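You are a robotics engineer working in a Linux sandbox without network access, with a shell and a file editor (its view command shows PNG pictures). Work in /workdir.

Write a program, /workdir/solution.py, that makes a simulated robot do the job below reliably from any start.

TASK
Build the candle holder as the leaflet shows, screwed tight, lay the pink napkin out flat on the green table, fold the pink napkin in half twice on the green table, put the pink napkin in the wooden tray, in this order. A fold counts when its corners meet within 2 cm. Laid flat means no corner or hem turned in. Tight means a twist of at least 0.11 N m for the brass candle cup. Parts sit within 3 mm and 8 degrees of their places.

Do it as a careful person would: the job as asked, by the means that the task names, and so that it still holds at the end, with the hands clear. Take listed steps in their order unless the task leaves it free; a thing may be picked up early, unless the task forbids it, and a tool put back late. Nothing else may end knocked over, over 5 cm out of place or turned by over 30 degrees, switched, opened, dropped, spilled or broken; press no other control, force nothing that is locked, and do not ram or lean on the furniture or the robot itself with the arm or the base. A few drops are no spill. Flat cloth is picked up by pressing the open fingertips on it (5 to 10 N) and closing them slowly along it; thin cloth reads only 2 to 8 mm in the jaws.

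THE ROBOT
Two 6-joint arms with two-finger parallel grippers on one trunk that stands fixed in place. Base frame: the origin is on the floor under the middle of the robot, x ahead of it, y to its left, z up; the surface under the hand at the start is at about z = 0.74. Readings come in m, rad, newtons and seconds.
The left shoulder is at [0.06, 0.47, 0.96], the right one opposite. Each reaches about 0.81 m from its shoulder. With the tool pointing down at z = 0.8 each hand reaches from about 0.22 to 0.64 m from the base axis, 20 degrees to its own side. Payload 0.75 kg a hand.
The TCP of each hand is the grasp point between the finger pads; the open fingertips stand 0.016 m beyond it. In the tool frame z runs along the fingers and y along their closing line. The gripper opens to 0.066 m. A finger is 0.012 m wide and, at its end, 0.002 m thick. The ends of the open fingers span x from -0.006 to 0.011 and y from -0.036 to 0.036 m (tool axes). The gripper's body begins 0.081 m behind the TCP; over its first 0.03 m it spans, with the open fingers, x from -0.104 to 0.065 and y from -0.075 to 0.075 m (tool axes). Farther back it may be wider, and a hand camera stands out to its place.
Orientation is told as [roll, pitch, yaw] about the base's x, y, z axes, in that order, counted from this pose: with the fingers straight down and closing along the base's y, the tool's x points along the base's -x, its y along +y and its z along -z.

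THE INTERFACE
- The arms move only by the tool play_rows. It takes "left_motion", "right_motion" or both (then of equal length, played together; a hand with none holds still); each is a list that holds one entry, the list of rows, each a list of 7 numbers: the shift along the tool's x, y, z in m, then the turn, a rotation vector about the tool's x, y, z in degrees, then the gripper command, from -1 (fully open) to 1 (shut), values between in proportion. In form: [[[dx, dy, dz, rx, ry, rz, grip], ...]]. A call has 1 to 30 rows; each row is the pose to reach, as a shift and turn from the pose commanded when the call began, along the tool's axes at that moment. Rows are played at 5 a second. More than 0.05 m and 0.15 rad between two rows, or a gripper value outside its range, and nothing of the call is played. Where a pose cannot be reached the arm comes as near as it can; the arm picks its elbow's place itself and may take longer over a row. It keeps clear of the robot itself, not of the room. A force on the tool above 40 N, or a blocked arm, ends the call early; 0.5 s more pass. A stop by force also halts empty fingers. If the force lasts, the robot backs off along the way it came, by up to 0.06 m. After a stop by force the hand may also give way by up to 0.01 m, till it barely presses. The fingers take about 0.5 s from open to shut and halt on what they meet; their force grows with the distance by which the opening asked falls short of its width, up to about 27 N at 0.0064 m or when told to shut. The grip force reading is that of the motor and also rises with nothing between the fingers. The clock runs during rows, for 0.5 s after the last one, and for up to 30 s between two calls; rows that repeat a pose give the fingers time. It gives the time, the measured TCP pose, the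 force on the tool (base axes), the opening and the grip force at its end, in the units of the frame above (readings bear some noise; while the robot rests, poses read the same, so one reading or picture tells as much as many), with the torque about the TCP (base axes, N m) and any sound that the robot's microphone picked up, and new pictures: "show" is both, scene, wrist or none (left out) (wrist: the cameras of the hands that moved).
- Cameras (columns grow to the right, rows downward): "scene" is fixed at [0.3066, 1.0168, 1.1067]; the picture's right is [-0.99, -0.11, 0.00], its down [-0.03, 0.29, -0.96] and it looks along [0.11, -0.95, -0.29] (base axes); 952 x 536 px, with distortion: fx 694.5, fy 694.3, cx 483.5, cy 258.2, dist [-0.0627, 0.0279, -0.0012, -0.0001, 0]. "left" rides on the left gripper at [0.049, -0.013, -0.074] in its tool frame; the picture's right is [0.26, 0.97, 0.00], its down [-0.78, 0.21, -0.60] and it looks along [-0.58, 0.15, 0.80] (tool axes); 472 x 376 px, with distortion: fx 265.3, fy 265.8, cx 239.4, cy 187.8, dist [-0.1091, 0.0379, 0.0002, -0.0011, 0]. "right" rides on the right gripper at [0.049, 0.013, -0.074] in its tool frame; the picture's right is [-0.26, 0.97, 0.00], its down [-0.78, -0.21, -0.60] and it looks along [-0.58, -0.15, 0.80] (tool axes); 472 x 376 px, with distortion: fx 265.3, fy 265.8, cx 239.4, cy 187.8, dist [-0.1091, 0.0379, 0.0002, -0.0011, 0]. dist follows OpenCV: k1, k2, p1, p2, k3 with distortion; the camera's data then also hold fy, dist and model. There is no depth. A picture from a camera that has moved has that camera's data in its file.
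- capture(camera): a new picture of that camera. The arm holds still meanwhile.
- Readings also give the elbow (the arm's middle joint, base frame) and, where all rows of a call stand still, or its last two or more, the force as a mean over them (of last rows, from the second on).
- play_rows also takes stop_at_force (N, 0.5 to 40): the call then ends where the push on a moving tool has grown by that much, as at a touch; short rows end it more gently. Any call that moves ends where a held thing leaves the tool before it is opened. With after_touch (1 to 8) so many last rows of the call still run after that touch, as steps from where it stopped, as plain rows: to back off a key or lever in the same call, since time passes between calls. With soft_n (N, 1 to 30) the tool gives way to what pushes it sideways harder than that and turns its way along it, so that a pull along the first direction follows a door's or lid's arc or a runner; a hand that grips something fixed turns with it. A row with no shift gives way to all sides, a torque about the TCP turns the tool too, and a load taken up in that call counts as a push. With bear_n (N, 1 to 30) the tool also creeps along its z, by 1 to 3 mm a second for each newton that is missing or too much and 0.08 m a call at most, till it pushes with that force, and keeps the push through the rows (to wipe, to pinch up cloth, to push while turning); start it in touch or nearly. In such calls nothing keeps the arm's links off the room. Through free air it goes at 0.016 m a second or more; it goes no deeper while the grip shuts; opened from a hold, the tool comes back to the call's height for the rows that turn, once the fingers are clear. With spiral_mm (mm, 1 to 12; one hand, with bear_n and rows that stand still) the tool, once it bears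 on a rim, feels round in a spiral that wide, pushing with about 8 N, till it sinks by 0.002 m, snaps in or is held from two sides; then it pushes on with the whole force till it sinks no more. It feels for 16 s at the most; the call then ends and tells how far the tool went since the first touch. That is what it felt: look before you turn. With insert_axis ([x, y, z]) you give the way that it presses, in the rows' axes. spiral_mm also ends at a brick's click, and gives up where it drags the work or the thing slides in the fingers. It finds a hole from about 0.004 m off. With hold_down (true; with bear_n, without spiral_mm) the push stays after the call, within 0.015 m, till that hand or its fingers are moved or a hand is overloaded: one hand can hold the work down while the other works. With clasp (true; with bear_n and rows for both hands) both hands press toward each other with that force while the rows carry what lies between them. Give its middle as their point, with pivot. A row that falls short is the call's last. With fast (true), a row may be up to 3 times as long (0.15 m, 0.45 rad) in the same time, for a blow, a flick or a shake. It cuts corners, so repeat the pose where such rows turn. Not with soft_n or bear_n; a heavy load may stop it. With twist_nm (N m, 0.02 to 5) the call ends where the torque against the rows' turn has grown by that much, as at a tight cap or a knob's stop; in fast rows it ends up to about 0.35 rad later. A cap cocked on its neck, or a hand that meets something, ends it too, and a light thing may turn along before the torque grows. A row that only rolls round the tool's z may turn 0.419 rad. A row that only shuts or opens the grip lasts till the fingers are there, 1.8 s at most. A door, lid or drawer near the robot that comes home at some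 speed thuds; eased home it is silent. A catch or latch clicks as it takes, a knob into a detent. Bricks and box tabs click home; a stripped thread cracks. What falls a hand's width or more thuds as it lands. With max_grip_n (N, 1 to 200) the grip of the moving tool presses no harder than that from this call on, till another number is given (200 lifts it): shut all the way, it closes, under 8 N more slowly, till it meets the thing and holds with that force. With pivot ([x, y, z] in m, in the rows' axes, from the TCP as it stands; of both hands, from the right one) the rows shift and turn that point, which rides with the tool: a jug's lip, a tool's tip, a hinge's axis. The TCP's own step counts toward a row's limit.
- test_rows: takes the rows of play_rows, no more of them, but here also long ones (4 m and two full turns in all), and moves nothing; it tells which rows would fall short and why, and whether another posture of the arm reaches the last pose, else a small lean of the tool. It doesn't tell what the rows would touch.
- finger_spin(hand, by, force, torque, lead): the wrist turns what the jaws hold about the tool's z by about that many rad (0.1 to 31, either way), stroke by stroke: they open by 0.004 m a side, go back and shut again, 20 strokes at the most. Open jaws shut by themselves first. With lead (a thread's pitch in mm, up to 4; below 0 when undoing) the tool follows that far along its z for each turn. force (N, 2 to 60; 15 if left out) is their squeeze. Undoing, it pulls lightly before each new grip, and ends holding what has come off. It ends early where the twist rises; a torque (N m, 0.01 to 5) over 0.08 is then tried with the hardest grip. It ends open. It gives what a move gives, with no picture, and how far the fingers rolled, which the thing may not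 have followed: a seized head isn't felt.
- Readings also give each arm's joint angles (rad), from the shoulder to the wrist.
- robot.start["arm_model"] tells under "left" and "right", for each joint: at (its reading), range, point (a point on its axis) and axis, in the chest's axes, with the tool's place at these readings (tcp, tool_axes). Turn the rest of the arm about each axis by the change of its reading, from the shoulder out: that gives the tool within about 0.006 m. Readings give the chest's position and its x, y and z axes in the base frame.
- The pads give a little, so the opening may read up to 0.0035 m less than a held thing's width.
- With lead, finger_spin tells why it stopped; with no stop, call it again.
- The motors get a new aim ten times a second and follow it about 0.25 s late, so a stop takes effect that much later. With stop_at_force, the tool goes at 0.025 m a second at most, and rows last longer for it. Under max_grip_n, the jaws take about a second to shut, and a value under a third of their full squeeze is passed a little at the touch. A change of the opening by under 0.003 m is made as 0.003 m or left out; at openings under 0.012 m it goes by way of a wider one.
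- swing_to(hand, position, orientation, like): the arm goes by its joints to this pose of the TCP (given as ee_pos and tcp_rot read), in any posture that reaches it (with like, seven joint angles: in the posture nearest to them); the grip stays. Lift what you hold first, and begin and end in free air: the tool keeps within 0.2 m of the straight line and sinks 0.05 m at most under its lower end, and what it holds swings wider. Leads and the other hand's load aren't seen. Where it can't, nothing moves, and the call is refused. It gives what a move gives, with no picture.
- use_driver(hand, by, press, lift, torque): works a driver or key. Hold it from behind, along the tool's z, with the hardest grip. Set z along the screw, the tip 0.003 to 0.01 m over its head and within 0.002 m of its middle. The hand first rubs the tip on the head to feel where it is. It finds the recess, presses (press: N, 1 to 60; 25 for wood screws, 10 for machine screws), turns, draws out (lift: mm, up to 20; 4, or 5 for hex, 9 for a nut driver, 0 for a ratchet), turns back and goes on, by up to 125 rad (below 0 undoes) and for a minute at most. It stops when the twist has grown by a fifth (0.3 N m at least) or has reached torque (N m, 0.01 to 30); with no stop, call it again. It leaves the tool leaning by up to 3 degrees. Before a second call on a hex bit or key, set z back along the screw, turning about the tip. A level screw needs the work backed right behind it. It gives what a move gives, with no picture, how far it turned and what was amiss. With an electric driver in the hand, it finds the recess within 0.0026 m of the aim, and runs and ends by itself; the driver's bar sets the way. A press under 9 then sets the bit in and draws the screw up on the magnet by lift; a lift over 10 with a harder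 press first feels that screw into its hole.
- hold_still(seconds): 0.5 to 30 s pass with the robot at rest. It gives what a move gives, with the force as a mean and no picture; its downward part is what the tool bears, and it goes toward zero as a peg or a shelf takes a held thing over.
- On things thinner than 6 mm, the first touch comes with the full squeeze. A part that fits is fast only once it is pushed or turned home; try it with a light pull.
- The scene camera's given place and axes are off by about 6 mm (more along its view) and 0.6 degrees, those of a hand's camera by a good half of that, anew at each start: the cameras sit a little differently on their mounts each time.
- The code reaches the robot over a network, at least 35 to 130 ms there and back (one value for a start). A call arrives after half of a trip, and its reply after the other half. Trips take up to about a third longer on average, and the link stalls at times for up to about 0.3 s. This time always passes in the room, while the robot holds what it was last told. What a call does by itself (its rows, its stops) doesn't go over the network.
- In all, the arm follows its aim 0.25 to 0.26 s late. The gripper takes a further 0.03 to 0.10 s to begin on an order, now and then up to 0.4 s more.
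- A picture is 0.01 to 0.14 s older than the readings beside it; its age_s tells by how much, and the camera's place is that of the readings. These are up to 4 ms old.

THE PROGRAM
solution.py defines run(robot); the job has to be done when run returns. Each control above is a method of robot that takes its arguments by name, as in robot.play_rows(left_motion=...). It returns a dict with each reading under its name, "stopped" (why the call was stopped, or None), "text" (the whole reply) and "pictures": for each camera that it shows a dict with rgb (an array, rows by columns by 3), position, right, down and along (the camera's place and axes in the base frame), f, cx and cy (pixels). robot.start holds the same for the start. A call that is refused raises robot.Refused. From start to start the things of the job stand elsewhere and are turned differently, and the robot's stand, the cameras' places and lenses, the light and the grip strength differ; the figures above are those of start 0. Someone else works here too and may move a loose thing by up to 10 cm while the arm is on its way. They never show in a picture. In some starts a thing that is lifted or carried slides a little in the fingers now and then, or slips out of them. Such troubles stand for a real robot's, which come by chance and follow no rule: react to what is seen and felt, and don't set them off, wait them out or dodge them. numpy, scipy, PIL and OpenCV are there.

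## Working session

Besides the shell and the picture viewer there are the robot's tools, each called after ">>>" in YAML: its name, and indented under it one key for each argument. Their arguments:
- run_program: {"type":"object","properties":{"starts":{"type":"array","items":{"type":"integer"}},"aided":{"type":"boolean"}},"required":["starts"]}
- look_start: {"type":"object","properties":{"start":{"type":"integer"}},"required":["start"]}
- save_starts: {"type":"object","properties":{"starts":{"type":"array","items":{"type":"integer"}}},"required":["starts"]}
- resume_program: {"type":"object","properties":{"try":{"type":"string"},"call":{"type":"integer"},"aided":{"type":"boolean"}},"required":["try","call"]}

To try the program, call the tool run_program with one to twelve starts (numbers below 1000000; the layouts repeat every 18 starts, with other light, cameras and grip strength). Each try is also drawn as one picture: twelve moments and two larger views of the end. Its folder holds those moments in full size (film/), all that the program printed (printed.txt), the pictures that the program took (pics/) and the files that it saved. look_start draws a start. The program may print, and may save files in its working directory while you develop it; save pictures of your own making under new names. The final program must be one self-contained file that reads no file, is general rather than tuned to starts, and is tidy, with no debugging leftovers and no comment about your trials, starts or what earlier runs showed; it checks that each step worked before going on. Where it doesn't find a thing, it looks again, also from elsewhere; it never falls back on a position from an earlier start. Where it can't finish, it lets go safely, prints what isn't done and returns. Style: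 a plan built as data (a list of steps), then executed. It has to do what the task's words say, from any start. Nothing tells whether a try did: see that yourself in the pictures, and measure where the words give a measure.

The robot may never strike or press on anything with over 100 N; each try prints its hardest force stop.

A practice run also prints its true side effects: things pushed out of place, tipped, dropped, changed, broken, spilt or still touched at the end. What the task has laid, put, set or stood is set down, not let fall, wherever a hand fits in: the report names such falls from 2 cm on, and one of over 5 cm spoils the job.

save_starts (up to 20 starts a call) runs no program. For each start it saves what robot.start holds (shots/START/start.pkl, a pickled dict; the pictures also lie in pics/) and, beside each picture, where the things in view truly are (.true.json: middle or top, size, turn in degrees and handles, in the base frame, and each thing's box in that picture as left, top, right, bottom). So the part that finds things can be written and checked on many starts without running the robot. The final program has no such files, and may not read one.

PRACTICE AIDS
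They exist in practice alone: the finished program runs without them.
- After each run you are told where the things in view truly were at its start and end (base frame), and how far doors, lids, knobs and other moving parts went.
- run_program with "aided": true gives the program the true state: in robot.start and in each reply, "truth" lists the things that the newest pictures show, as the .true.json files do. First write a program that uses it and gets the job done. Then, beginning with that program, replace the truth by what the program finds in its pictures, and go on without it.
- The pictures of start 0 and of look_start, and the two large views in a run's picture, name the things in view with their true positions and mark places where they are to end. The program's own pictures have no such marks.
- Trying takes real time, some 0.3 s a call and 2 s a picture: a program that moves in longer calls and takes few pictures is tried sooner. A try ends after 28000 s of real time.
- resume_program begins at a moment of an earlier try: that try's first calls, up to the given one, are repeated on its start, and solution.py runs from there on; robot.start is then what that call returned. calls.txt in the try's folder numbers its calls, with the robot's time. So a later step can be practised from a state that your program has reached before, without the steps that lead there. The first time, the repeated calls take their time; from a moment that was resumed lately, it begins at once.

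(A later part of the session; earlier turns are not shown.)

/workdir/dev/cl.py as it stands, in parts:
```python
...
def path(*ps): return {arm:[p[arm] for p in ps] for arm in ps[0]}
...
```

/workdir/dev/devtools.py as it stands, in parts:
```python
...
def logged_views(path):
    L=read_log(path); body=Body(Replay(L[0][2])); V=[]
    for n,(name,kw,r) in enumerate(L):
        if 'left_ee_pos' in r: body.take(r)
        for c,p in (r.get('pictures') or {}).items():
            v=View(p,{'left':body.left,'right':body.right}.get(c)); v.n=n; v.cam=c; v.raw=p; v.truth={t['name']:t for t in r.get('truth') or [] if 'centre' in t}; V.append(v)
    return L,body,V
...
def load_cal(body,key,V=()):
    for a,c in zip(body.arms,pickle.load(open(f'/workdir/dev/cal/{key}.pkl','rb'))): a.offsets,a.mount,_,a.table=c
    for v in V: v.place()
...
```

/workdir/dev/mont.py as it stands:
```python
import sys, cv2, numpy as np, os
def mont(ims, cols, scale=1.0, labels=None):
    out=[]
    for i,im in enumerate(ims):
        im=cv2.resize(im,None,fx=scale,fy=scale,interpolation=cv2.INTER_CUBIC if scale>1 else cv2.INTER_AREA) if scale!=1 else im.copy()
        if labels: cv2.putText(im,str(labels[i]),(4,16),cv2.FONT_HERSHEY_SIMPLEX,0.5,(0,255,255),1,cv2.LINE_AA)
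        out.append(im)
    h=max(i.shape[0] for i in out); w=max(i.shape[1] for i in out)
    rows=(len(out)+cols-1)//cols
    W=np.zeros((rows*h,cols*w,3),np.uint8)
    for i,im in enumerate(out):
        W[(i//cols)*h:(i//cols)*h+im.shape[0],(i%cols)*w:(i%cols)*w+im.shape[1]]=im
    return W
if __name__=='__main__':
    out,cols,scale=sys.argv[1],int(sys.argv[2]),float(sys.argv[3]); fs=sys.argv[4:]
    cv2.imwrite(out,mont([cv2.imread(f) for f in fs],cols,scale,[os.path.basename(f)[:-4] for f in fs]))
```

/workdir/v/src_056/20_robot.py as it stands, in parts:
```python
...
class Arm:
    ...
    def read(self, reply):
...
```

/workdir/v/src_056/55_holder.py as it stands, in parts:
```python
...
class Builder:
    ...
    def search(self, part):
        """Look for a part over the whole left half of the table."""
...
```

```bash
cd /workdir; cat dev/devtools.py; cat dev/mk.sh; cat dev/z1.py; cat dev/z3.py; cat dev/c24.py; cat dev/c22.py
```

```text
# ---- development only ----
import pickle, time, os, sys
np.set_printoptions(precision=4, suppress=True, linewidth=170)
_LOG=open('dev.txt','w') if os.path.exists('.link') else sys.stdout
def say(*a):
    print(*a,file=_LOG,flush=True)
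class Recorder:
    def __init__(s,robot):
        s._r=robot; s.start=robot.start; s.Refused=robot.Refused; s.n=0; s.truth={}; s._t(robot.start)
        s.f=open('log.pkl','wb'); pickle.dump(('start',{},robot.start),s.f); s.t0=time.time(); s.time=robot.start.get('t',0)
    def _t(s,r):
        for t in r.get('truth') or []:
            if 'centre' in t: s.truth[t['name']]=t
    def __getattr__(s,name):
        def call(**kw):
            r=getattr(s._r,name)(**kw); s.n+=1; s._t(r); s.time=r.get('t',s.time)
            r2=dict(r)
            if r.get('pictures'):
                r2['pictures']={c:{**p,'rgb':cv2.imencode('.png',p['rgb'])[1]} for c,p in r['pictures'].items()}
            pickle.dump((name,kw,r2),s.f); s.f.flush()
            if name!='capture':
                hs=[h for h in('left','right') if h+'_motion' in kw or kw.get('hand')==h]
                say(f"  [{s.n}] t={s.time:.1f} rt={time.time()-s.t0:.0f} {name}",{k:v for k,v in kw.items() if 'motion' not in k} or '',*[f"{h[0]}:{len(kw.get(h+'_motion',[[]])[0])} {r[h+'_ee_pos']} F{r[h+'_force']} Tz{r[h+'_torque'][2]} w{r[h+'_width']}" for h in hs if h+'_ee_pos' in r],(r.get('stopped') or '')[:150],*[l for l in r['text'].split('\n') if ':' not in l[:32] and not l.startswith(('stopped','left joints','right joints'))],*[l for l in r['text'].split('\n') if l.startswith('sound')])
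            else: say(f"  [{s.n}] capture {kw['camera']}")
            return r
        return call
def read_log(path):
    out=[]
    with open(path+'/log.pkl','rb') as f:
        while True:
            try: x=pickle.load(f)
            except Exception: break
            if isinstance(x,list): return x
            for p in (x[2].get('pictures') or {}).values():
                if p['rgb'].ndim<3: p['rgb']=cv2.imdecode(p['rgb'],1)
            out.append(x)
    return out
class Replay:
    def __init__(s,start): s.start=start
def logged_views(path):
    L=read_log(path); body=Body(Replay(L[0][2])); V=[]
    for n,(name,kw,r) in enumerate(L):
        if 'left_ee_pos' in r: body.take(r)
        for c,p in (r.get('pictures') or {}).items():
            v=View(p,{'left':body.left,'right':body.right}.get(c)); v.n=n; v.cam=c; v.raw=p; v.truth={t['name']:t for t in r.get('truth') or [] if 'centre' in t}; V.append(v)
    return L,body,V
def dev_key(robot):
    return os.path.basename(os.getcwd()).split('_start')[1].split('_')[0]
def dev_cal(robot, body):
    """calibrate, or load the calibration when resumed"""
    f=f'/workdir/dev/cal/{dev_key(robot)}.pkl'
    if robot.start['t']>0.5 or (os.path.exists(f) and globals().get('SKIP_CAL')):
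        for a,c in zip(body.arms,pickle.load(open(f,'rb'))): a.offsets,a.mount,_,a.table=c
        return
    views,spots=calibrate(body)
    for a in body.arms: say(np.degrees(a.offsets),a.mount)
    pickle.dump([(a.offsets,a.mount,0,a.table) for a in body.arms],open(f,'wb'))
def load_cal(body,key,V=()):
    for a,c in zip(body.arms,pickle.load(open(f'/workdir/dev/cal/{key}.pkl','rb'))): a.offsets,a.mount,_,a.table=c
    for v in V: v.place()
def map_image(top):
    t=top.tint; g=t[...,2]-(t[...,0]+t[...,1])/3
    im=np.clip(np.exp(np.dstack([g+t[...,1]-0.1,g,g+t[...,0]-0.1]))*150,0,255).astype(np.uint8)*top.known[...,None].astype(np.uint8)
    return np.ascontiguousarray(im[::-1,::-1])
def map_px(top,xy):
    p=(np.asarray(xy)[...,:2]-top.origin)/top.step; n=len(top.xy)
    return np.round(np.stack([n-1-p[...,1],n-1-p[...,0]],-1)).astype(np.int32)
def draw_napkin(nap,truth=None,marks=()):
    top=nap.map; im=map_image(top); P=lambda xy:tuple(int(x) for x in map_px(top,xy))
    cv2.polylines(im,[map_px(top,nap.rim)],True,(255,120,0),1)
    for c in nap.corners:
        for d in (c.first,c.second): cv2.line(im,P(c.xy),P(c.xy+0.02*d),(0,0,0),1)
        cv2.putText(im,f'{c.score:.2f}',P(c.xy-0.02*unit(c.first+c.second)+[0,0.012]),0,0.4,(0,0,160),1)
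    if truth:
        for k,c in enumerate(truth['own_corners']): cv2.circle(im,P(c),2,(0,255,255),-1); cv2.putText(im,str(k),P(c),0,0.4,(0,255,255),1)
    for m in marks: cv2.circle(im,P(m),3,(0,200,0),-1)
    return im
TRUE_NAMES={'birch foot':'birch foot','leaf collar':'teal leaf collar','berry ring':'red berry ring','drip dish':'brass drip dish','candle cup':'brass candle cup','candle':'short red candle'}
def true_of(body,part):
    t=body.robot.truth.get(TRUE_NAMES[part.name])
    return np.array(t['centre'])-[0,0,TABLE_Z+part.height/2] if t else np.zeros(3)
def dev_survey(run):
    """views and spots of an earlier try's look round"""
    L,b,V=logged_views('/workdir/runs/'+run); load_cal(b,run.split('start')[1],V)
    vs=[v for v in V if v.arm and 0<v.n<28]
    return vs,adjust(vs,find_tracks(vs),b.arms)
def dev_steps(b,steps):
    try:
        for f in steps:
            for k in range(6):
                try:
                    if k: b.recover()
                    f(); break
                except Again as e: say('W AGAIN',e)
            else: raise Failed('tries')
    except Failed as e: say('W FAILED',e); print('failed',e)
def dev_corners(body):
    if not body.robot.truth: return ''
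    body.view(); return [[round(x*1000) for x in (c[0],c[1],c[2]-TABLE_Z)] for c in body.robot.truth['pink napkin']['own_corners']]
def dev_look(f):
    n=f.napkin; r=f.body.robot; t=r.truth.get('pink napkin')
    cv2.imwrite(f'nap{r.n:03d}.png',draw_napkin(n,t,n.quad))
    say('LOOK',r.n,'rt',round(time.time()-r.t0),'area',round(n.area/SIDE**2,3),(n.sides*1000).round(),(n.diagonals*1000).round(),(n.sizes*1000).round(),n.tips.T.round(2).tolist() if n.is_open() else "[0]",n.whole,*([t['lies_open'],t['top_z'],[[round(x*1000) for x in (c[0],c[1],c[2]-TABLE_Z)] for c in t['own_corners']]] if t else []))
    if time.time()-r.t0>r.__dict__.get('limit',1e9): raise Late()
def dev_variant(body): return VARIANTS.get(int(dev_key(body.robot)),0)
VARIANTS={}
def dev_save(robot,room,b,f):
    d=dict(places={p.name:v for p,v in room.places.items()},built=[p.name for p in room.built],leaflet=room.leaflet and (room.leaflet.middle,room.leaflet.axes,room.leaflet.half),tray=room.tray,edge=room.edge,space=room.space,level=b.level,site=f.site,hem=f.swept,centre=f.napkin and f.napkin.centre)
    pickle.dump(d,open(f'state{robot.n:03d}.pkl','wb'))
def dev_restore(body,path):
    d=pickle.load(open('/workdir/runs/'+path,'rb')); P={p.name:p for p in PARTS}
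    room=Room.__new__(Room); room.places={P[n]:v for n,v in d['places'].items()}; room.built=[P[n] for n in d['built']]; room.leaflet=d['leaflet'] and Box(*d['leaflet'])
    room.tray,room.edge,room.space=d['tray'],d['edge'],d['space']; room.map=Map.__new__(Map); room.map.step=0.004; room.map.xy=np.array([-0.1,-0.55])+0.004*np.stack(np.mgrid[:300,:300],-1)
    b=Builder(body,room); b.level=d['level']; f=Folder.__new__(Folder); f.refolds=0; f.body,f.room,f.site,f.swept=body,room,d['site'],d['hem'] if isinstance(d['hem'],list) else [FAR]; f.napkin=Napkin.__new__(Napkin); f.napkin.centre=d['centre']
    return room,b,f
def dev_execute(robot,room,b,f,plan,limit=1e9):
    def wrap_(step,act=None):
        act=step.action
        def go():
            dev_save(robot,room,b,f); act()
        step.action=go
    for s in plan: wrap_(s)
    robot.limit=limit
    try: left=execute(plan)
    except Late: left=['late']
    say('W LEFT',left); print('left:',left[:1],'rt',round(time.time()-robot.t0))
class Late(Exception): pass
def dev_lays(f,poses,site,least):
    if least<0.002 or not f.body.robot.truth: return
    d=np.r_[toward(site[1]),0]; sh=lambda P,w,h=0:{a:(p[0]+w*d+h*UP,p[1]) for a,p in P.items()}
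    say('W B push back'); f.carry([sh(poses[-1],0.015)],0.05)
    say('W C no drag'); f.carry([poses[-2],sh(poses[-4],-0.02)],0.12,rest=3); f.carry([sh(poses[-3],-0.03),sh(poses[-2],-0.003),poses[-1]],0.1)
    say('W D again'); f.carry([poses[-2],poses[-4]],0.12,rest=3); f.carry(poses[-3:],0.1)
#!/bin/bash
cd /workdir; cat src/*.py dev/devtools.py $(for f in "$@"; do echo dev/$f; done) > solution.py; python3 -m py_compile solution.py && date
VARIANTS={18:0,20:1,21:0,23:1,24:0,25:1,26:0,27:1,30:0,31:1,32:0,34:1}
LIMIT=2900
def run(robot):
    robot=Recorder(robot); body=Body(robot)
    room=Room(*calibrate(body))
    if os.path.exists('.link'): pickle.dump([(a.offsets,a.mount,0,a.table) for a in body.arms],open(f'/workdir/dev/cal/{dev_key(robot)}.pkl','wb'))
    b=Builder(body,room); f=Folder(body,room)
    dev_execute(robot,room,b,f,make_plan(b,f),LIMIT)
    for step in make_ending(b,f): execute([step])
LIMIT=2750
def run(robot):
    robot=Recorder(robot); body=Body(robot)
    room=Room(*calibrate(body))
    if os.path.exists('.link'): pickle.dump([(a.offsets,a.mount,0,a.table) for a in body.arms],open(f'/workdir/dev/cal/{dev_key(robot)}.pkl','wb'))
    b=Builder(body,room); f=Folder(body,room)
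    dev_execute(robot,room,b,f,make_plan(b,f),LIMIT)
    if time.time()-robot.t0<LIMIT-550 and f.closed is not None:
        say('W ROUND 2'); f.swept=[FAR,FAR]; f.refolds=0
        dev_execute(robot,room,b,f,make_plan(b,f)[11:],LIMIT)
    for step in make_ending(b,f): execute([step])
exec(open('/workdir/dev/b1.py').read())
rows=[]
for f in sorted(glob.glob('v/fold2/*.pkl')):
    for d in pickle.load(open(f,'rb')):
        c=d['c']; gap=np.linalg.norm(c[:,None]-c[None],axis=2).max()
        try: n=Napkin([mkview(t) for t in d['views']],c[:,:2].mean(0)*0+ (np.array([0.46,0.02]) if d['kind']=='F' else np.array([0.5,-0.32])))
        except Exception as e: print(f,e); continue
        k=np.linalg.norm(n.quad-c[:,:2].mean(0),axis=1).argmin()
        R=n.middle+np.array([(1,1),(1,-1),(-1,1),(-1,-1)])*n.sizes/2@turn(UP*n.angle)[:2,:2].T
        r=R[np.linalg.norm(R-n.quad[k],axis=1).argmin()]; blunt=np.linalg.norm(n.rim-r,axis=1).min()
        i=int(np.linalg.norm(n.rim-n.quad[k],axis=1).argmin()); xy,a,b=n.meeting(i,25,70)
        b2=np.linalg.norm(n.rim-xy,axis=1).min()
        # width across the open corner 8 and 14 mm from its tip
        dia=unit(n.quad[k]-n.quad[k-2]); u=(n.rim@dia).max()-n.rim@dia; w=[np.ptp(n.rim[u<t]@across(dia)) for t in (0.004,0.008,0.014)]
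        t=n.match_corner(n.quad[k])
        rows.append((d['kind'],gap,f"{d['run'][1:].replace('_start','_'):7} {d['kind']} gap {1000*gap:3.0f} sizes {np.sort(n.sizes*1000).round()} sum {1000*(n.sizes.sum()-SIDE):3.0f} area {n.area/SIDE**2:.3f} blunt {1000*blunt:4.1f} {1000*b2:4.1f} w {(1000*np.array(w)).round()} tip {t[0]:.2f} line {t[1]:.2f} ang {a@b:5.2f}"))
        cv2.imwrite(f"v/fold2/{d['run']}_{d['n']}.png",draw_napkin(n,dict(own_corners=c),n.quad))
for r in sorted(rows): print(r[2])
import glob,re,ast,numpy as np
RX=r"\[\[[-\d, ]+\](, \[[-\d, ]+\]){3}\]$"
rows=[]
for d in sorted(glob.glob('runs/056_start*')):
    ls=[l for l in open(d+'/dev.txt') if l.startswith(('LOOK','W STEP','W sweep','W square'))]
    for i,l in enumerate(ls):
        if l.startswith('LOOK') and '] [[' in l:
            c=np.array(ast.literal_eval(re.search(RX,l.strip()).group(0)),float)
            g=re.findall(r'\[([-\d\. ]+)\]',l); S=np.array(g[0].split(),float); D=np.array(g[1].split(),float)
            t=np.array(ast.literal_eval(re.search(r'\[\[[-\d\., ]+\], \[[-\d\., ]+\]\]',l).group(0)))
            ts=np.linalg.norm((c-np.roll(c,1,0))[:,:2],axis=1); td=np.linalg.norm((c[:2]-c[2:])[:,:2],axis=1)
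            rows.append((t[0].min(),f"{d[-2:]} {l.split()[1]} a{l.split()[5]:5} side {S.min():.0f} pair {min(S[0]+S[2],S[1]+S[3])/2:.0f} diag {D.min():.0f} tip {t[0].min():5.2f} line {t[1].min():.2f} | true side {ts.min():.0f} pair {min(ts[0]+ts[2],ts[1]+ts[3])/2:.0f} diag {td.min():.0f} z {c[:,2].max():.0f} -> {ls[i+1][2:9] if i+1<len(ls) else ''}"))
for r in rows:
    if r[0]>0.2: print(r[1])
```

```bash
cd /workdir; cat src/20_robot.py | sed -n 150,400p; sed -n 150,257p src/50_parts_seeing.py
```

```text
        return heading(np.asarray(xy)[:2] - self.shoulder[:2])

    def leaning(self, tip, yaw, most=0.8):
        """The most upright pose that puts the fingertips at tip with this yaw, or None."""
        for lean in np.arange(0, most + 0.001, 0.025):
            rot = attitude(yaw, lean)
            if self.reaches(tip - TIP * rot[:, 2], rot):
                return tip - TIP * rot[:, 2], rot
        return None

    def reaching(self, tip, rot, most=1.25):
        """The pose with the fingertips at tip that is tilted least from rot, outward, to be in reach; or None."""
        hinge = np.r_[-across(toward(self.bearing(tip))), 0]
        for tilt in np.arange(0, most + 0.001, 0.025):
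            tilted = turn(hinge * tilt) @ rot
            if self.reaches(tip - TIP * tilted[:, 2], tilted):
                return tip - TIP * tilted[:, 2], tilted
        return None

    def rows(self, poses, grips, presses):
        """The rows that lead through these true poses with these downward forces.

        Each joint is led by what its friction holds back and by what it gives under the force. Rows count
        from the last command, which the readings give away only while the tool presses on nothing.
        """
        q, lead, rows = self.aim if self.load.any() else self.q, self.lead, []
        start = self.chain(q + self.sag(q) + lead + self.load)[2:]
        if not self.load.any() and norm(turn_of(self.commanded @ start[1].T)) > 0.06:
            self.resync()
        turned_at = q + self.load
        for pose, grip, press in zip(poses, grips, presses):
            q = self.solve(*pose, q + self.offsets) - self.offsets
            axes, points, tcp, tool = self.chain(q)
            self.load = -press * self.GIVE * np.cross(axes, tcp + TIP * tool[:, 2] - points)[:, 2]
            moves = np.abs(q + self.load - turned_at) > 0.0012
            lead = np.where(moves, self.STICK * np.sign(q + self.load - turned_at), lead)
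            turned_at = np.where(moves, q + self.load, turned_at)
            pos, rot = self.chain(q + self.sag(q) + lead + self.load)[2:]
            shift = self.commanded.T @ (pos - start[0])
            swing = self.commanded.T @ turn_of(rot @ start[1].T)
            rows.append([*shift, *np.degrees(swing), grip])
        self.aim, self.lead = q, lead
        return rows


def halved(rows):
    """The arms' rows, with more put in wherever a step would be too long."""
    table = np.array(list(rows.values()))
    while True:
        steps = np.diff(table[..., :6], axis=1, prepend=0)
        long = ((np.linalg.norm(steps[..., :3], axis=2) > 0.049) | (np.linalg.norm(steps[..., 3:], axis=2) > 8.4)).any(0)
        if not long.any():
            return dict(zip(rows, table))
        middles = table - np.pad(steps, ((0, 0), (0, 0), (0, 1))) / 2
        table = np.insert(table, np.flatnonzero(long), middles[:, long], axis=1)


def grip_for(width):
    """The gripper command for this gap."""
    return float(np.clip(1 - 2 * width / OPENING, -1, 1))


class View:
    """A picture with its camera. The place of a hand's camera follows that arm's calibration."""

    def __init__(self, picture, arm=None):
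        self.rgb = np.ascontiguousarray(picture["rgb"])
        self.size = np.array(self.rgb.shape[1::-1])
        self.matrix = np.array([[picture["f"], 0, picture["cx"]],
                                [0, picture.get("fy", picture["f"]), picture["cy"]], [0, 0, 1.0]])
        self.dist = np.array(picture.get("dist", np.zeros(5)), float)
        left, _, right = np.linalg.svd(np.stack([picture[k] for k in ("right", "down", "along")], 1))
        self.told = (np.array(picture["position"], float), left @ right)
        self.arm = arm
        if arm:
            self.joints = arm.chain(arm.q)
            self.width = arm.width
        self.place()

    def free(self):
        """The pixels that the fingers leave free."""
        return ~finger_mask(self, 4)

    def tint(self):
        """The log colours, less those of the table."""
        return log_colour(self.rgb) - self.arm.table

    def placed(self, offsets, mount):
        """The camera's pose, given these errors of the joints and of its mount."""
        axes, points, tcp, tool = self.joints
        tip, twist = tcp + TIP * tool[:, 2], turn(tool @ mount[3:])
        pos, rot = tip + twist @ (self.told[0] - tip) + tool @ mount[:3], twist @ self.told[1]
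        for j in range(5, -1, -1):
            swing = turn(axes[j] * offsets[j])
            pos, rot = points[j] + swing @ (pos - points[j]), swing @ rot
        return pos, rot

    def place(self):
        arm = self.arm
        self.pos, self.rot = self.placed(arm.offsets, arm.mount) if arm else self.told

    def project(self, points):
        """Pixels of base-frame points; far outside the picture for what the camera cannot see."""
        local = (np.asarray(points, float) - self.pos) @ self.rot
        flat = local[..., :2] / np.maximum(local[..., 2:], 1e-6)
        x, y = flat[..., 0], flat[..., 1]
        r2 = np.minimum(x * x + y * y, 4.0)
        k1, k2, p1, p2, k3 = self.dist
        gain = 1 + r2 * (k1 + r2 * (k2 + r2 * k3))
        u = x * gain + 2 * p1 * x * y + p2 * (r2 + 2 * x * x)
        v = y * gain + p1 * (r2 + 2 * y * y) + 2 * p2 * x * y
        pixels = np.stack([u, v], -1) * np.diag(self.matrix)[:2] + self.matrix[:2, 2]
        return np.where(r2[..., None] < 4.0, pixels, -1e4)

    def local_rays(self, pixels):
        pixels = np.asarray(pixels, float)
        flat = cv2.undistortPoints(pixels.reshape(-1, 1, 2), self.matrix, self.dist)[:, 0]
        rays = np.c_[flat, np.ones(len(flat))]
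        return (rays / np.linalg.norm(rays, axis=1, keepdims=True)).reshape(*pixels.shape[:-1], 3)

    def rays(self, pixels):
        return self.local_rays(pixels) @ self.rot.T

    def ground(self, pixels, height=0.0):
        """Where the rays of these pixels meet the level at this height over the table."""
        rays = self.rays(pixels)
        return self.pos + rays * ((TABLE_Z + height - self.pos[2]) / np.minimum(rays[..., 2:], -1e-3))

    def sample(self, image, points):
        """Values of an image of this view at the pixels of a 2-D array of points."""
        pixels = self.project(points).astype(np.float32)
        return cv2.remap(image, pixels[..., 0], pixels[..., 1], cv2.INTER_LINEAR)


class Body:
    """The robot's two arms, moved in true base-frame poses."""

    def __init__(self, robot):
        self.robot = robot
        self.left, self.right = self.arms = [Arm(name, robot.start) for name in ("left", "right")]
        self.reply = robot.start

    def take(self, reply):
        self.reply = reply
        for arm in self.arms:
            arm.read(reply)
        return reply

    def view(self, arm=None):
        """A new picture from an arm's camera, or from the scene camera."""
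        name = arm.name if arm else "scene"
        return View(self.robot.capture(camera=name)["pictures"][name], arm)

    def play(self, rows, **options):
        """Play rows, given for each arm; tells why the call was stopped, or None."""
        motions = {arm.name + "_motion": [np.array(own, float).tolist()] for arm, own in rows.items()}
        try:
            stopped = self.take(self.robot.play_rows(**motions, **options))["stopped"]
        except self.robot.Refused as refusal:
            for arm in rows:
                arm.slacken()
            raise Again(f"the robot refuses a move: {refusal}")
        for arm, own in rows.items():
            swing = np.radians(own[-1][3:6])
            arm.grip = own[-1][6]
            arm.commanded = arm.commanded @ turn(swing)
            if stopped and norm(swing) > 0.02:
                arm.resync()
        for arm in self.arms if stopped else ():
            arm.slacken()
        return stopped

    def follow(self, poses, grip=None, press=0.0, **options):
        """Move arms together through their poses, one a row. Grip and press are numbers or lists by row, for all or by arm."""
        def by_row(values, arm):
            return np.resize(values[arm] if isinstance(values, dict) else values, total)[part]

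        total = len(next(iter(poses.values())))
        size = math.ceil(total / math.ceil(total / 20))
        for first in range(0, total, size):
            part = slice(first, first + size)
            rows = {arm: arm.rows(own[part], by_row(arm.grip if grip is None else grip, arm), by_row(press, arm))
                    for arm, own in poses.items()}
            stopped = self.play(halved(rows), **options)
            if stopped:
                return stopped
            for arm, own in poses.items():
                if not arm.load.any():
                    arm.lead = np.clip(arm.aim + arm.lead - arm.q, -arm.STICK, arm.STICK)
                goal = own[part][-1]
                if norm(goal[0] - arm.pos) > 0.03 or norm(turn_of(goal[1] @ arm.rot.T)) > 0.2:
                    arm.slacken()
                    stopped = "the arm falls short"
                    say("W SHORT", arm.name, goal[0], arm.pos)
            if stopped:
                return stopped
        return None

    def move(self, paths, speed=0.2, rest=0, **options):
        """Move arms together along straight legs through their lists of poses, equal in number."""
        poses = {arm: [] for arm in paths}
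        last = {arm: arm.pose for arm in paths}
        for leg in zip(*paths.values()):
            goal = dict(zip(paths, leg))
            count = max(max(norm(goal[arm][0] - last[arm][0]) * 5 / speed,
                            norm(turn_of(goal[arm][1] @ last[arm][1].T)) / 0.11) for arm in paths)
            count = max(1, math.ceil(count))
            for arm in paths:
                poses[arm] += [between(last[arm], goal[arm], (k + 1) / count) for k in range(count)]
            last = goal
        return self.follow({arm: own + own[-1:] * rest for arm, own in poses.items()}, **options)

    def travel(self, goals, speed=0.25, **options):
        """Move arms through free air to their poses, however far their wrists have to turn."""
        starts = {arm: arm.pose for arm in goals}
        shares = np.linspace(0, 1, 9)
        paths = {arm: [arm.glide(starts[arm], goals[arm], share) for share in shares] for arm in goals}
        step = max(max(norm(b[0] - a[0]) * 5 / speed, norm(turn_of(b[1] @ a[1].T)) / 0.135)
                   for path in paths.values() for a, b in zip(path, path[1:]))
        count = max(1, math.ceil(8 * step))
        return self.follow({arm: [arm.glide(starts[arm], goals[arm], (k + 1) / count) for k in range(count)]
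                            for arm in goals}, **options)

    def go(self, arm, *path, **options):
        return self.move({arm: path}, **options)

    def still(self, arms, grips, **options):
        """Rows that only work the fingers."""
        return self.play({arm: [[0, 0, 0, 0, 0, 0, grip] for grip in grips] for arm in arms}, **options)

    def roll(self, arm, angle, step=0.4, grip=None, **options):
        """Turn only the last joint, by this much a row."""
        count = math.ceil(abs(angle) / step)
        arm.aim = arm.aim - np.r_[np.zeros(5), angle]
        grip = arm.grip if grip is None else grip
        return self.play({arm: [[0, 0, 0, 0, 0, math.degrees(angle) * (k + 1) / count, grip] for k in range(count)]}, **options)

    def settle(self, goals, within=0.001, tries=4):
        """Bring arms to their poses against the friction of their joints."""
        for _ in range(tries):
            off = {arm: [pose] for arm, pose in goals.items()
                   if norm(pose[0] - arm.pos) > within or norm(turn_of(pose[1] @ arm.rot.T)) > 12 * within}
            if not off:
                return True
            self.move(off, speed=0.1)
        return False



def find_leaflet(spots):
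    """A box round the leaflet's board, from the spots that lie in one sloping plane; or None."""
    spots = spots[(np.abs(spots - [0.72, 0.22, 0.89]) < [0.25, 0.45, 0.135]).all(1)]
    if len(spots) < 20:
        return None
    a, b, c = spots[np.random.default_rng(0).integers(len(spots), size=(3, 400))]
    normals = unit(np.cross(b - a, c - a))
    on = (np.abs(spots @ normals.T - dot(normals, a)) < 0.005) & (np.abs(normals[:, 0]) > 0.6)
    board = spots[on[:, on.sum(0).argmax()]]
    if len(board) < 20:
        return None
    normal = np.linalg.svd(board - board.mean(0), full_matrices=False)[2][2]
    level = unit(np.cross(UP, normal))
    axes = np.stack([level, np.cross(normal, level), normal], 1)
    low, high = (board @ axes).min(0), (board @ axes).max(0)
    return Box(axes @ (low + high) / 2, axes, np.maximum((high - low) / 2 + [0.015, 0.06, 0], [0.21, 0.16, 0]))


TRAY = 0.235            # its sides, outside
TRAY_RIM = 0.028        # heights of its rim and its floor
TRAY_FLOOR = 0.005


def is_wood(tint):
    return near_colour(tint, (0.3, -0.12), (0.52, -0.28), 0.1) & (tint[..., 2] < -0.3)


def find_tray(views, centre, colours=(is_wood,)):
    """The tray's centre and heading, if all of it shows in these colours near a place; else None."""
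    top = Map(views, centre, 0.32, TRAY_RIM, 0.002)
    wood = np.any([top.anywhere(colour) for colour in colours], 0) & ~top.anywhere(is_table)
    wood = grown(grown(grown(wood, 2), -10), 8)
    if wood.any():
        centre, angle, sizes = fit_rectangle(top.outline(wood))
        if np.abs(sizes - TRAY).max() < 0.025:
            return centre, angle
    return None


class Room:
    """What stands where on the table."""

    def __init__(self, views, spots):
        self.map = Map(views, (0.5, 0.05), 0.6, step=0.004)
        self.leaflet = find_leaflet(spots)
        self.tray = find_tray(views, (0.5, -0.32))
        self.edge = cv2.convexHull(self.map.outline(grown(grown(self.map.anywhere(is_table), -3), 3)).astype(np.float32))
        self.places, self.built = {}, []
        for part in PARTS:
            self.places[part] = find_part(views, part, (0.48, 0.25), 0.36, 0.003, others=self.others(part))[0]
        bare = self.map.anywhere(is_table)
        for part, xy in self.places.items():
            bare |= np.linalg.norm(self.map.xy - xy, axis=-1) < part.radius + 0.012
        self.space = cv2.distanceTransform(grown(grown(bare, 2), -2).astype(np.uint8), cv2.DIST_L2, 5) * self.map.step

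    def things(self, but=None):
        """The place, radius and height of each loose part and of the holder as far as it is built."""
        things = [(self.places[part], part.radius, part.height) for part in PARTS if part not in self.built + [but]]
        if but not in self.built:
            things += [(self.places[FOOT], part.radius, part.seat + part.height) for part in self.built]
        return things

    def others(self, part):
        """The place, radius and height of the things that a part could be mistaken for."""
        alike = [other for other in self.places if other.colour is part.colour and other is not part]
        return [(self.places[FOOT], other.radius, other.seat + other.height) if other in self.built
                else (self.places[other], other.radius, other.height) for other in alike]

    def boxes(self, but=None):
        """Boxes round all that the hands must keep off."""
        boxes = [slab(xy, 0, (0.9 * radius, 0.9 * radius), height) for xy, radius, height in self.things(but)]
        if self.tray:
            boxes.append(slab(*self.tray, (TRAY / 2, TRAY / 2), TRAY_RIM))
        return boxes + [self.leaflet] * (self.leaflet is not None)

    def clearance(self, centre, angle, half):
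        """The room round a rectangle on the table, up to the nearest thing and up to the table's edge."""
        corners = centre + np.array([(1, 1), (1, -1), (-1, 1), (-1, -1)]) * half @ turn(UP * angle)[:2, :2].T
        return (min(slab(centre, angle, half, 0.02).gap(box) for box in self.boxes()),
                min(cv2.pointPolygonTest(self.edge, tuple(corner), True) for corner in corners))

    def within_tray(self, places):
        """How far inside the tray's outline these places stay."""
        return TRAY / 2 - np.abs((places - self.tray[0]) @ turn(UP * self.tray[1])[:2, :2]).max()

    def floor_at(self, xy, closing):
        """The height of the table or the tray's floor under open fingers, or None if something is in their way."""
        if self.tray and self.within_tray(xy + np.outer([-0.027, 0.027], toward(closing))) > 0.018:
            return TRAY_FLOOR
        return 0.0 if min(self.clearance(xy, closing, (0.027, 0.007))) > 0.003 else None

    def free_spots(self, arm, part, radius, liking):
        """The spots in easy reach, with this much room round them, that a function of places likes best."""
        xy = self.map.xy[::3, ::3][self.space[::3, ::3] > radius + 0.012]
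        far = np.linalg.norm(xy - arm.shoulder[:2], axis=1)
        room = np.where((far > 0.27) & (far < 0.53) & (xy[:, 0] > 0.29), 0.03, 0)
        for place, own, _ in self.things(part):
            room = np.minimum(room, np.linalg.norm(xy - place, axis=1) - own - radius)
        if self.leaflet:
            above = np.c_[xy, np.full(len(xy), TABLE_Z + 0.16)]
            room = np.minimum(room, Box(above, np.eye(3), (0.115, 0.115, 0.04)).gap(self.leaflet))
        order = np.argsort(np.maximum(far - 0.46, 0) - liking(xy) - 3 * room)
        if not (room > 0.008).any():
            raise Failed("there is no room for the " + part.name)
        return xy[order[room[order] > 0.008][:60]]
```

```bash
cd /workdir; cat dev/b1.py; cat dev/c23.py 2>/dev/null; head -c 900 runs/056_start24/calls.txt 2>/dev/null; ls runs/056_start24 | head -30; ls runs/056_start24/pics | head -4; cat src/40_seeing.py
```

```text
exec(open('/workdir/dev/lib.py').read())
class A: pass
def mkview(t):
    v=View.__new__(View); v.rgb,v.matrix,v.dist,v.pos,v.rot,table,v.free=t; v.arm=A(); v.arm.table=table; v.size=np.array(v.rgb.shape[1::-1]); return v
def looks(test=lambda d:True):
    for f in sorted(glob.glob('/workdir/v/open/*.pkl')):
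        for n,d in pickle.load(open(f,'rb')).items():
            if 'quad' in d and test(d):
                c=d['true']; own=[int(np.linalg.norm(c[:,:2]-q,axis=1).argmin()) for q in d['quad']]
                if len(set(own))<4: continue
                d['own']=own; d['tag']=f"{d['run'][1:3]}_{d['run'][9:]}:{n}"; d['c']=c[own]
                c=c[own][:,:2]; d['tdiag']=np.linalg.norm(c[:2]-c[2:],axis=1); d['tsides']=np.linalg.norm(c-np.roll(c,1,0),axis=1)
                yield d
# collect twice-folded looks
exec(open('/workdir/dev/lib.py').read())
import re,ast
RX=r"\[\[[-\d, ]+\](, \[[-\d, ]+\]){3}\]$"
os.makedirs('v/fold2',exist_ok=True)
for d in sorted(glob.glob('runs/05[2-6]_start*')):
    if not os.path.exists(d+'/dev.txt') or os.path.exists(f'v/fold2/{d[5:]}.pkl'): continue
    want=[];step=''
    for l in open(d+'/dev.txt'):
        if l.startswith('W STEP'): step=l[7:].strip()
        m=re.search(RX,l.strip())
        if l.startswith('LOOK') and m and ('again' in step or 'tray' in step) and float(l.split()[5])<0.33:
            c=np.array(ast.literal_eval(m.group(0)),float)/1000; want.append((int(l.split()[1]),'T' if 'tray' in step else 'F',c))
    if not want: continue
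    try: L,b,V=logged_views(d); load_cal(b,d.split('start')[1].split('_')[0],V)
    except Exception as e: print(d,e); continue
    out=[]
    for n,kind,c in want:
        vs=[v for v in V if v.arm and v.n<=n][-2:]
        out.append(dict(run=d[5:],n=n,kind=kind,c=c,views=[(v.rgb,v.matrix,v.dist,v.pos,v.rot,v.arm.table,v.free) for v in vs]))
    pickle.dump(out,open(f'v/fold2/{d[5:]}.pkl','wb')); print(d,len(out),flush=True)
1 2.0 s play_rows
2 2.1 s capture
3 2.1 s capture
4 4.7 s play_rows
5 4.8 s capture
6 4.8 s capture
7 7.2 s play_rows
8 7.3 s capture
9 7.3 s capture
10 10.1 s play_rows
11 10.2 s capture
12 13.2 s play_rows
13 13.2 s capture
14 16.6 s play_rows
15 16.6 s capture
16 18.6 s play_rows
17 18.7 s capture
18 21.3 s play_rows
19 21.4 s capture
20 21.4 s capture
21 23.4 s play_rows
22 23.5 s capture
23 25.2 s play_rows
24 25.3 s capture
25 28.5 s play_rows
26 28.5 s capture
27 30.9 s play_rows
28 49.6 s play_rows
29 49.6 s capture
30 49.7 s capture
31 53.8 s play_rows
32 55.4 s play_rows
33 56.3 s play_rows
34 57.7 s play_rows
35 59.4 s play_rows
36 60.1 s play_rows
37 61.3 s play_rows
38 62.9 s play_rows
39 66.3 s play_rows
40 66.3 s capture
41 66.4 s capture
42 70.4 s play_rows
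43 72.2 s play_rows
44 73.0 s play_rows
45 73.0 s capture
46 73.9 s play_rows
47 74.0 s capture
48 75.0 s play_rows
calls.txt
dev.txt
film
film.png
log.pkl
nap030.png
nap041.png
nap361.png
nap373.png
nap395.png
nap417.png
nap427.png
nap437.png
nap459.png
nap474.png
nap500.png
nap512.png
nap524.png
nap546.png
nap558.png
nap570.png
nap591.png
nap612.png
nap634.png
nap658.png
nap681.png
nap684.png
nap706.png
nap727.png
nap739.png
000_left.json
000_left.png
000_right.json
000_right.png
# --------------------------------------------------------------------------------------------
# Seeing: colours, and the table top from above
# --------------------------------------------------------------------------------------------

def log_colour(rgb):
    """Red over green, blue over green and brightness, as logarithms."""
    logs = np.log(cv2.GaussianBlur(rgb.astype(np.float32), (0, 0), 0.6) + 4)
    return np.stack([logs[..., 0] - logs[..., 1], logs[..., 2] - logs[..., 1], logs.mean(2)], -1)


def table_colour(views):
    """The log colour of the green table, as the camera of these views renders it."""
    modes = []
    for view in views:
        colours = log_colour(view.rgb)[view.free]
        colours = colours[(colours[:, :2].sum(1) < -0.04) & (colours[:, 2] > np.percentile(colours[:, 2], 30))]
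        if len(colours) > 5000:
            counts, reds, blues = np.histogram2d(colours[:, 0], colours[:, 1], 100, [[-0.5, 0.5]] * 2)
            i, j = np.unravel_index(cv2.GaussianBlur(counts, (0, 0), 1.5).argmax(), counts.shape)
            near = np.linalg.norm(colours[:, :2] - [reds[i] + 0.005, blues[j] + 0.005], axis=1) < 0.04
            modes.append(np.median(colours[near], 0))
    if not modes:
        raise Failed("the green table is not in view")
    return np.median(modes, 0).astype(np.float32)


def near_colour(tint, first, last, within):
    """Which pixels lie within this distance of the stretch of hues from first to last."""
    line = np.subtract(last, first)
    share = np.clip((tint[..., :2] - first) @ line / max(line @ line, 1e-9), 0, 1)
    return np.linalg.norm(tint[..., :2] - first - share[..., None] * line, axis=-1) < within


def is_table(tint):
    return near_colour(tint, (0, 0), (0.02, 0), 0.07) & (tint[..., 2] > -0.9)


def is_pink(tint):
    return near_colour(tint, (0.38, 0.16), (0.5, 0.19), 0.065)


def is_cloth(tint):
    return near_colour(tint, (0.15, 0.07), (0.52, 0.19), 0.075) & (tint[..., 0] > 0.095) & (tint[..., 2] > -1.2)


def disc(radius):
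    return cv2.getStructuringElement(cv2.MORPH_ELLIPSE, (2 * radius + 1,) * 2)


def grown(mask, radius):
    """The mask grown by this many pixels, or shrunk if they are below zero."""
    return (cv2.dilate if radius > 0 else cv2.erode)(mask.astype(np.uint8), disc(abs(radius))) > 0


class Map:
    """A square of a level over the table as seen from above; rows run along x and columns along y."""

    def __init__(self, views, centre, half, height=0.001, step=0.001):
        self.step, self.origin = step, np.asarray(centre)[:2] - half
        count = round(2 * half / step)
        self.xy = self.origin + step * np.stack(np.mgrid[:count, :count], -1)
        points = np.dstack([self.xy, np.full((count, count), TABLE_Z + height)])
        self.tints = np.array([view.sample(view.tint, points) for view in views])
        self.seen = np.array([view.sample(view.free.astype(np.float32), points) > 0.99 for view in views])
        sharpness = np.array([(view.pos[2] - TABLE_Z) / np.linalg.norm(points - view.pos, axis=-1) ** 3 for view in views])
        self.best = (sharpness * self.seen).argmax(0)
        self.tint = np.take_along_axis(self.tints, self.best[None, ..., None], 0)[0]
        self.known = self.seen.any(0)

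    def anywhere(self, test):
        """The pixels that pass a colour test in at least one view."""
        return np.any([test(tint) & seen for tint, seen in zip(self.tints, self.seen)], 0)

    def read(self, image, xy):
        """Values of an image of this map at an array of places."""
        pixels = (np.asarray(xy) - self.origin)[..., ::-1] / self.step
        values = pick(np.asarray(image, np.float32), pixels.reshape(1, -1, 2))
        return values.reshape(pixels.shape[:-1] + np.shape(image)[2:])

    def outline(self, mask):
        """The places along the rim of the mask's largest patch, counterclockwise, one step apart."""
        contours = cv2.findContours(mask.astype(np.uint8), cv2.RETR_EXTERNAL, cv2.CHAIN_APPROX_NONE)[0]
        rim = self.origin + self.step * max(contours, key=cv2.contourArea)[:, 0, ::-1]
        if cv2.contourArea(rim.astype(np.float32), True) < 0:
            rim = rim[::-1]
        rim = sum(np.roll(rim, k, 0) for k in range(-2, 3)) / 5
        rim = np.r_[rim, rim[:1]]
        way = np.r_[0, np.cumsum(np.linalg.norm(np.diff(rim, axis=0), axis=1))]
        return np.stack([np.interp(np.arange(0, way[-1], self.step), way, rim[:, k]) for k in (0, 1)], 1)
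```

```bash
cd /workdir; cat > dev/c25.py <<'EOF'
# collect once-folded looks
exec(open('/workdir/dev/lib.py').read())
import re,ast
RX=r"\[\[[-\d, ]+\](, \[[-\d, ]+\]){3}\]$"
os.makedirs('v/fold1',exist_ok=True)
for d in sorted(glob.glob('runs/05[3-6]_start*'))[int(sys.argv[1])::2]:
    if not os.path.exists(d+'/dev.txt') or os.path.exists(f'v/fold1/{d[5:]}.pkl'): continue
    want=[];step=''
    for l in open(d+'/dev.txt'):
        if l.startswith('W STEP'): step=l[7:].strip()
        m=re.search(RX,l.strip())
        if l.startswith('LOOK') and m and step=='fold the napkin in half' and float(l.split()[5])<0.6:
            c=np.array(ast.literal_eval(m.group(0)),float)/1000; want.append((int(l.split()[1]),'H',c))
    if not want: continue
    try: L,b,V=logged_views(d); load_cal(b,d.split('start')[1].split('_')[0],V)
    except Exception as e: print(d,e); continue
    out=[]
    for n,kind,c in want:
        vs=[v for v in V if v.arm and v.n<=n][-2:]
        out.append(dict(run=d[5:],n=n,kind=kind,c=c,views=[(v.rgb,v.matrix,v.dist,v.pos,v.rot,v.arm.table,v.free) for v in vs]))
    pickle.dump(out,open(f'v/fold1/{d[5:]}.pkl','wb')); print(d,len(out),flush=True)
EOF
cat dev/lib.py | head -20; (OMP_NUM_THREADS=1 python3 dev/c25.py 0 > v/c25a.txt 2>&1 &) ; OMP_NUM_THREADS=1 python3 dev/c25.py 1 > v/c25b.txt 2>&1; sleep 3; cat v/c25a.txt v/c25b.txt | wc -l
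```

```text
import glob
exec(''.join(open(f).read() for f in sorted(glob.glob('/workdir/src/*.py'))+['/workdir/dev/devtools.py']))
import sys; sys.path.insert(0,"/workdir/dev")
from mont import mont
def bgr(x): return np.ascontiguousarray(x[:,:,::-1])
42
```

```bash
cd /workdir; sed -n 1,75p src/50_parts_seeing.py; grep -n -A12 "touch leaf" runs/056_start23/dev.txt | cut -c1-220 | sed -n 1,60p
```

```text
# --------------------------------------------------------------------------------------------
# Seeing the parts of the candle holder
# --------------------------------------------------------------------------------------------

def is_red(tint):
    return (tint[..., 0] > 0.68) & (tint[..., 1] > -0.25)


def is_teal(tint):
    return (tint[..., 0] < -0.12) & (tint[..., 1] < 0.15)


def is_brass(tint):
    return (tint[..., 1] < -0.3) & (tint[..., 0] + tint[..., 1] < -0.13)


def is_birch(tint):
    return near_colour(tint, (0.25, -0.2), (0.36, -0.33), 0.08)


@dataclasses.dataclass(eq=False)
class Part:
    """A round part of the holder."""

    name: str
    radius: float
    height: float
    seat: float         # the height of its underside in the finished holder
    width: float        # where it is held
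    gap: float          # of the fingers as they go round it
    ledge: float        # the height of what the fingertips then come down on
    hold: float         # and their height as they hold it
    colour: object      # the test for its colour
    shown: list         # rings (height, inner radius, outer radius) that show this colour
    bare: list          # and rings that do not
    profile: list = ()  # heights and radii, if it can fall over

    @property
    def patch(self):
        """A looser shape that fits the part whether it stands or lies."""
        if not self.profile:
            return self
        return dataclasses.replace(self, shown=[(self.radius, 0.0, 0.7 * self.radius)],
                                   bare=[(self.radius, self.height / 2 + 0.009, self.height / 2 + 0.02)])


FOOT = Part("birch foot", 0.047, 0.059, 0.0, 0.006, 0.03, 0.024, 0.024,
            is_birch, [(0.024, 0.008, 0.044)], [(0.024, 0.046, 0.058)])
COLLAR = Part("leaf collar", 0.056, 0.012, 0.024, 0.018, 0.028, 0.005, 0.005,
              is_teal, [(0.005, 0.0, 0.042)], [(0.005, 0.044, 0.066)])
RING = Part("berry ring", 0.03, 0.012, 0.036, 0.058, OPENING, 0.0, 0.0,
            is_red, [(0.007, 0.015, 0.029)], [(0.012, 0.0, 0.009), (0.006, 0.03, 0.04)])
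DISH = Part("drip dish", 0.027, 0.011, 0.048, 0.054, OPENING, 0.0, 0.0,
            is_brass, [(0.001, 0.008, 0.027), (0.011, 0.012, 0.027)], [(0.006, 0.034, 0.044)])
CUP = Part("candle cup", 0.014, 0.03, 0.05, 0.028, 0.044, 0.0, 0.015,
           is_brass, [(0.001, 0.0, 0.0085), (0.011, 0.0, 0.014), (0.03, 0.008, 0.014)], [(0.016, 0.022, 0.034)],
           [(0.0, 0.008), (0.0099, 0.008), (0.01, 0.014), (0.03, 0.014)])
CANDLE = Part("candle", 0.0105, 0.075, 0.06, 0.021, 0.038, 0.0, 0.032,
              is_red, [(h, 0.0, 0.0105) for h in (0.022, 0.045, 0.067)], [(0.055, 0.014, 0.03)],
              [(0.0, 0.009), (0.0015, 0.0105), (0.067, 0.0105), (0.072, 0.007), (0.075, 0.002)])
PARTS = [FOOT, COLLAR, RING, DISH, CUP, CANDLE]


def silhouette(view, foot, axis, profile):
    """The pixels that a round thing with this profile covers."""
    first = unit(np.cross(axis, [0.6, 0.48, 0.64]))
    angles = np.linspace(0, 2 * math.pi, 20, endpoint=False)[:, None]
    circle = np.cos(angles) * first + np.sin(angles) * np.cross(axis, first)
    pixels = view.project([foot + height * axis + radius * circle for height, radius in profile])
    mask = np.zeros(view.rgb.shape[:2], np.uint8)
    if pixels.min() > -2000:
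        for pair in zip(pixels, pixels[1:]):
            cv2.fillConvexPoly(mask, cv2.convexHull(np.round(16 * np.concatenate(pair)).astype(np.int32)), 1, shift=4)
    return mask > 0

84:W touch leaf collar [ 0.0018 -0.0009  0.0014] [-10.1   0.    9.9]
85-  [70] t=103.1 rt=221 play_rows  l:6 [0.5047, 0.4375, 0.7646] F[1.7, -1.3, -2.3] Tz0.09 w0.0278 
86-  [71] t=104.5 rt=224 play_rows  l:4 [0.5051, 0.4379, 0.7648] F[-0.4, -0.5, -0.3] Tz-0.08 w0.0158 
87-W grip leaf collar 0.0158 [ 1.55 -0.58 -1.13]
88-  [72] capture left
89-W hand leaf collar [-0.0008  0.0001  0.    ] 0.84
90-  [73] t=105.5 rt=228 play_rows  l:1 [0.5048, 0.4376, 0.771] F[0.5, -0.2, -5.4] Tz-0.07 w0.0158 
91-  [74] t=107.2 rt=233 play_rows  l:5 [0.4693, 0.4465, 0.8443] F[-0.1, 0.0, -5.6] Tz-0.08 w0.0158 
92-  [75] capture left
93-W hand leaf collar [ 0.0004  0.0004 -0.    ] 0.83
94-  [76] t=109.3 rt=239 play_rows  l:5 [0.3908, 0.4701, 0.8475] F[1.1, 0.2, 1.4] Tz0.0 w0.0 stopped in row 4 (left hand): the held thing left the tool; the commanded pose is now the measured one
95-W AGAIN the leaf collar has slipped out
96-W STEP put the leaf collar on the stud
--
122:W touch leaf collar [ 0.0023 -0.0017  0.0146] [-2.2  0.   3.6]
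123-  [98] t=131.7 rt=288 play_rows  l:1 [0.44, 0.4547, 0.778] F[0.2, -0.6, -5.0] Tz0.13 w0.028 
124-W AGAIN a finger came down on something beside the leaf collar
125-W STEP put the leaf collar on the stud
126-  [99] t=132.9 rt=290 play_rows  l:3 [0.4364, 0.455, 0.8682] F[-0.1, -0.5, -4.3] Tz-0.01 w0.028 
127-  [100] t=136.2 rt=293 play_rows  l:13 [0.3603, 0.4809, 0.8679] F[5.8, 0.6, -2.5] Tz-0.08 w0.0659 
128-  [101] t=137.0 rt=295 play_rows  l:1 [0.3585, 0.4818, 0.8638] F[-2.0, 0.8, 1.9] Tz-0.05 w0.0659 
129-  [102] capture left
130-  [103] t=139.3 rt=299 play_rows  l:8 [0.3573, 0.4811, 0.863] F[-1.6, -0.5, 0.9] Tz0.13 w0.0659 
131-  [104] capture left
132-W stack birch foot [0.3577 0.4823] [ 0.     -0.0005] 0.94 [ 0.0003 -0.0033 -0.0005]
133-  [105] t=142.8 rt=304 play_rows  l:12 [0.4354, 0.4526, 0.8715] F[-8.1, 1.4, -0.2] Tz-0.13 w0.0659 
134-  [106] t=143.6 rt=305 play_rows  l:1 [0.4408, 0.451, 0.8686] F[-8.3, 0.8, 0.7] Tz-0.09 w0.0659 
--
146:W touch leaf collar [ 0.0056 -0.0004  0.0106] [-0.6  0.2  4. ]
147-  [116] t=151.8 rt=319 play_rows  l:1 [0.4418, 0.4504, 0.7769] F[7.5, -0.7, -5.5] Tz0.03 w0.028 
148-W AGAIN a finger came down on something beside the leaf collar
149-W STEP put the leaf collar on the stud
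150-  [117] t=153.1 rt=322 play_rows  l:3 [0.4382, 0.4502, 0.869] F[1.9, -0.6, -5.2] Tz0.07 w0.028 
151-  [118] t=156.4 rt=325 play_rows  l:13 [0.3573, 0.4789, 0.8684] F[7.8, -1.5, -1.8] Tz-0.17 w0.0659 
152-  [119] t=157.2 rt=326 play_rows  l:1 [0.3545, 0.4814, 0.8639] F[-6.2, 0.4, -0.2] Tz-0.05 w0.0659 
153-  [120] capture left
154-  [121] t=159.5 rt=330 play_rows  l:8 [0.3551, 0.481, 0.8633] F[-3.9, -0.1, 1.3] Tz0.02 w0.0659 
155-  [122] capture left
156-W stack birch foot [0.3567 0.4825] [ 0.001  -0.0005] 0.94 [ 0.0003 -0.0025 -0.0005]
157-  [123] t=162.8 rt=335 play_rows  l:11 [0.4394, 0.4492, 0.8713] F[-7.6, 1.8, 0.2] Tz-0.16 w0.0659 
158-  [124] t=163.6 rt=337 play_rows  l:1 [0.442, 0.4457, 0.8678] F[-8.0, 1.1, 0.0] Tz-0.06 w0.0659 
--
171:W touch leaf collar [0.0075 0.0002 0.0097] [-3.8  1.6 38.9]
172-  [135] t=172.6 rt=352 play_rows  l:1 [0.4431, 0.4497, 0.7758] F[7.8, -0.5, -5.5] Tz0.05 w0.028 
173-W AGAIN a finger came down on something beside the leaf collar
174-W STEP put the leaf collar on the stud
175-  [136] t=173.8 rt=354 play_rows  l:3 [0.4377, 0.4498, 0.8696] F[1.1, 0.1, -4.8] Tz0.08 w0.028 
176-  [137] t=177.1 rt=358 play_rows  l:13 [0.3578, 0.4776, 0.8681] F[7.7, 0.5, -2.7] Tz-0.18 w0.0659 
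177-  [138] t=177.9 rt=359 play_rows  l:1 [0.3543, 0.4818, 0.8648] F[-7.1, 0.2, 0.6] Tz-0.04 w0.0659 
178-  [139] capture left
179-  [140] t=180.2 rt=362 play_rows  l:8 [0.3543, 0.4815, 0.8644] F[-1.8, 0.3, -1.0] Tz0.03 w0.0659 
180-  [141] capture left
181-W stack birch foot [0.3539 0.4833] [-0.0005 -0.0005] 0.94 [ 0.0001 -0.0033 -0.0005]
182-  [142] t=183.4 rt=367 play_rows  l:11 [0.4387, 0.4499, 0.8716] F[-7.8, 0.7, -0.3] Tz-0.11 w0.0659 
183-  [143] t=184.3 rt=369 play_rows  l:1 [0.4393, 0.448, 0.8677] F[-7.9, 1.4, 0.3] Tz-0.08 w0.0659 
--
195:W touch leaf collar [ 0.0053 -0.0003  0.0104] [-0.5 -0.1  2.5]
196-  [153] t=192.6 rt=380 play_rows  l:1 [0.4372, 0.4499, 0.7776] F[7.1, -1.3, -4.9] Tz0.16 w0.028 
197-W AGAIN a finger came down on something beside the leaf collar
198-W STEP put the leaf collar on the stud
```

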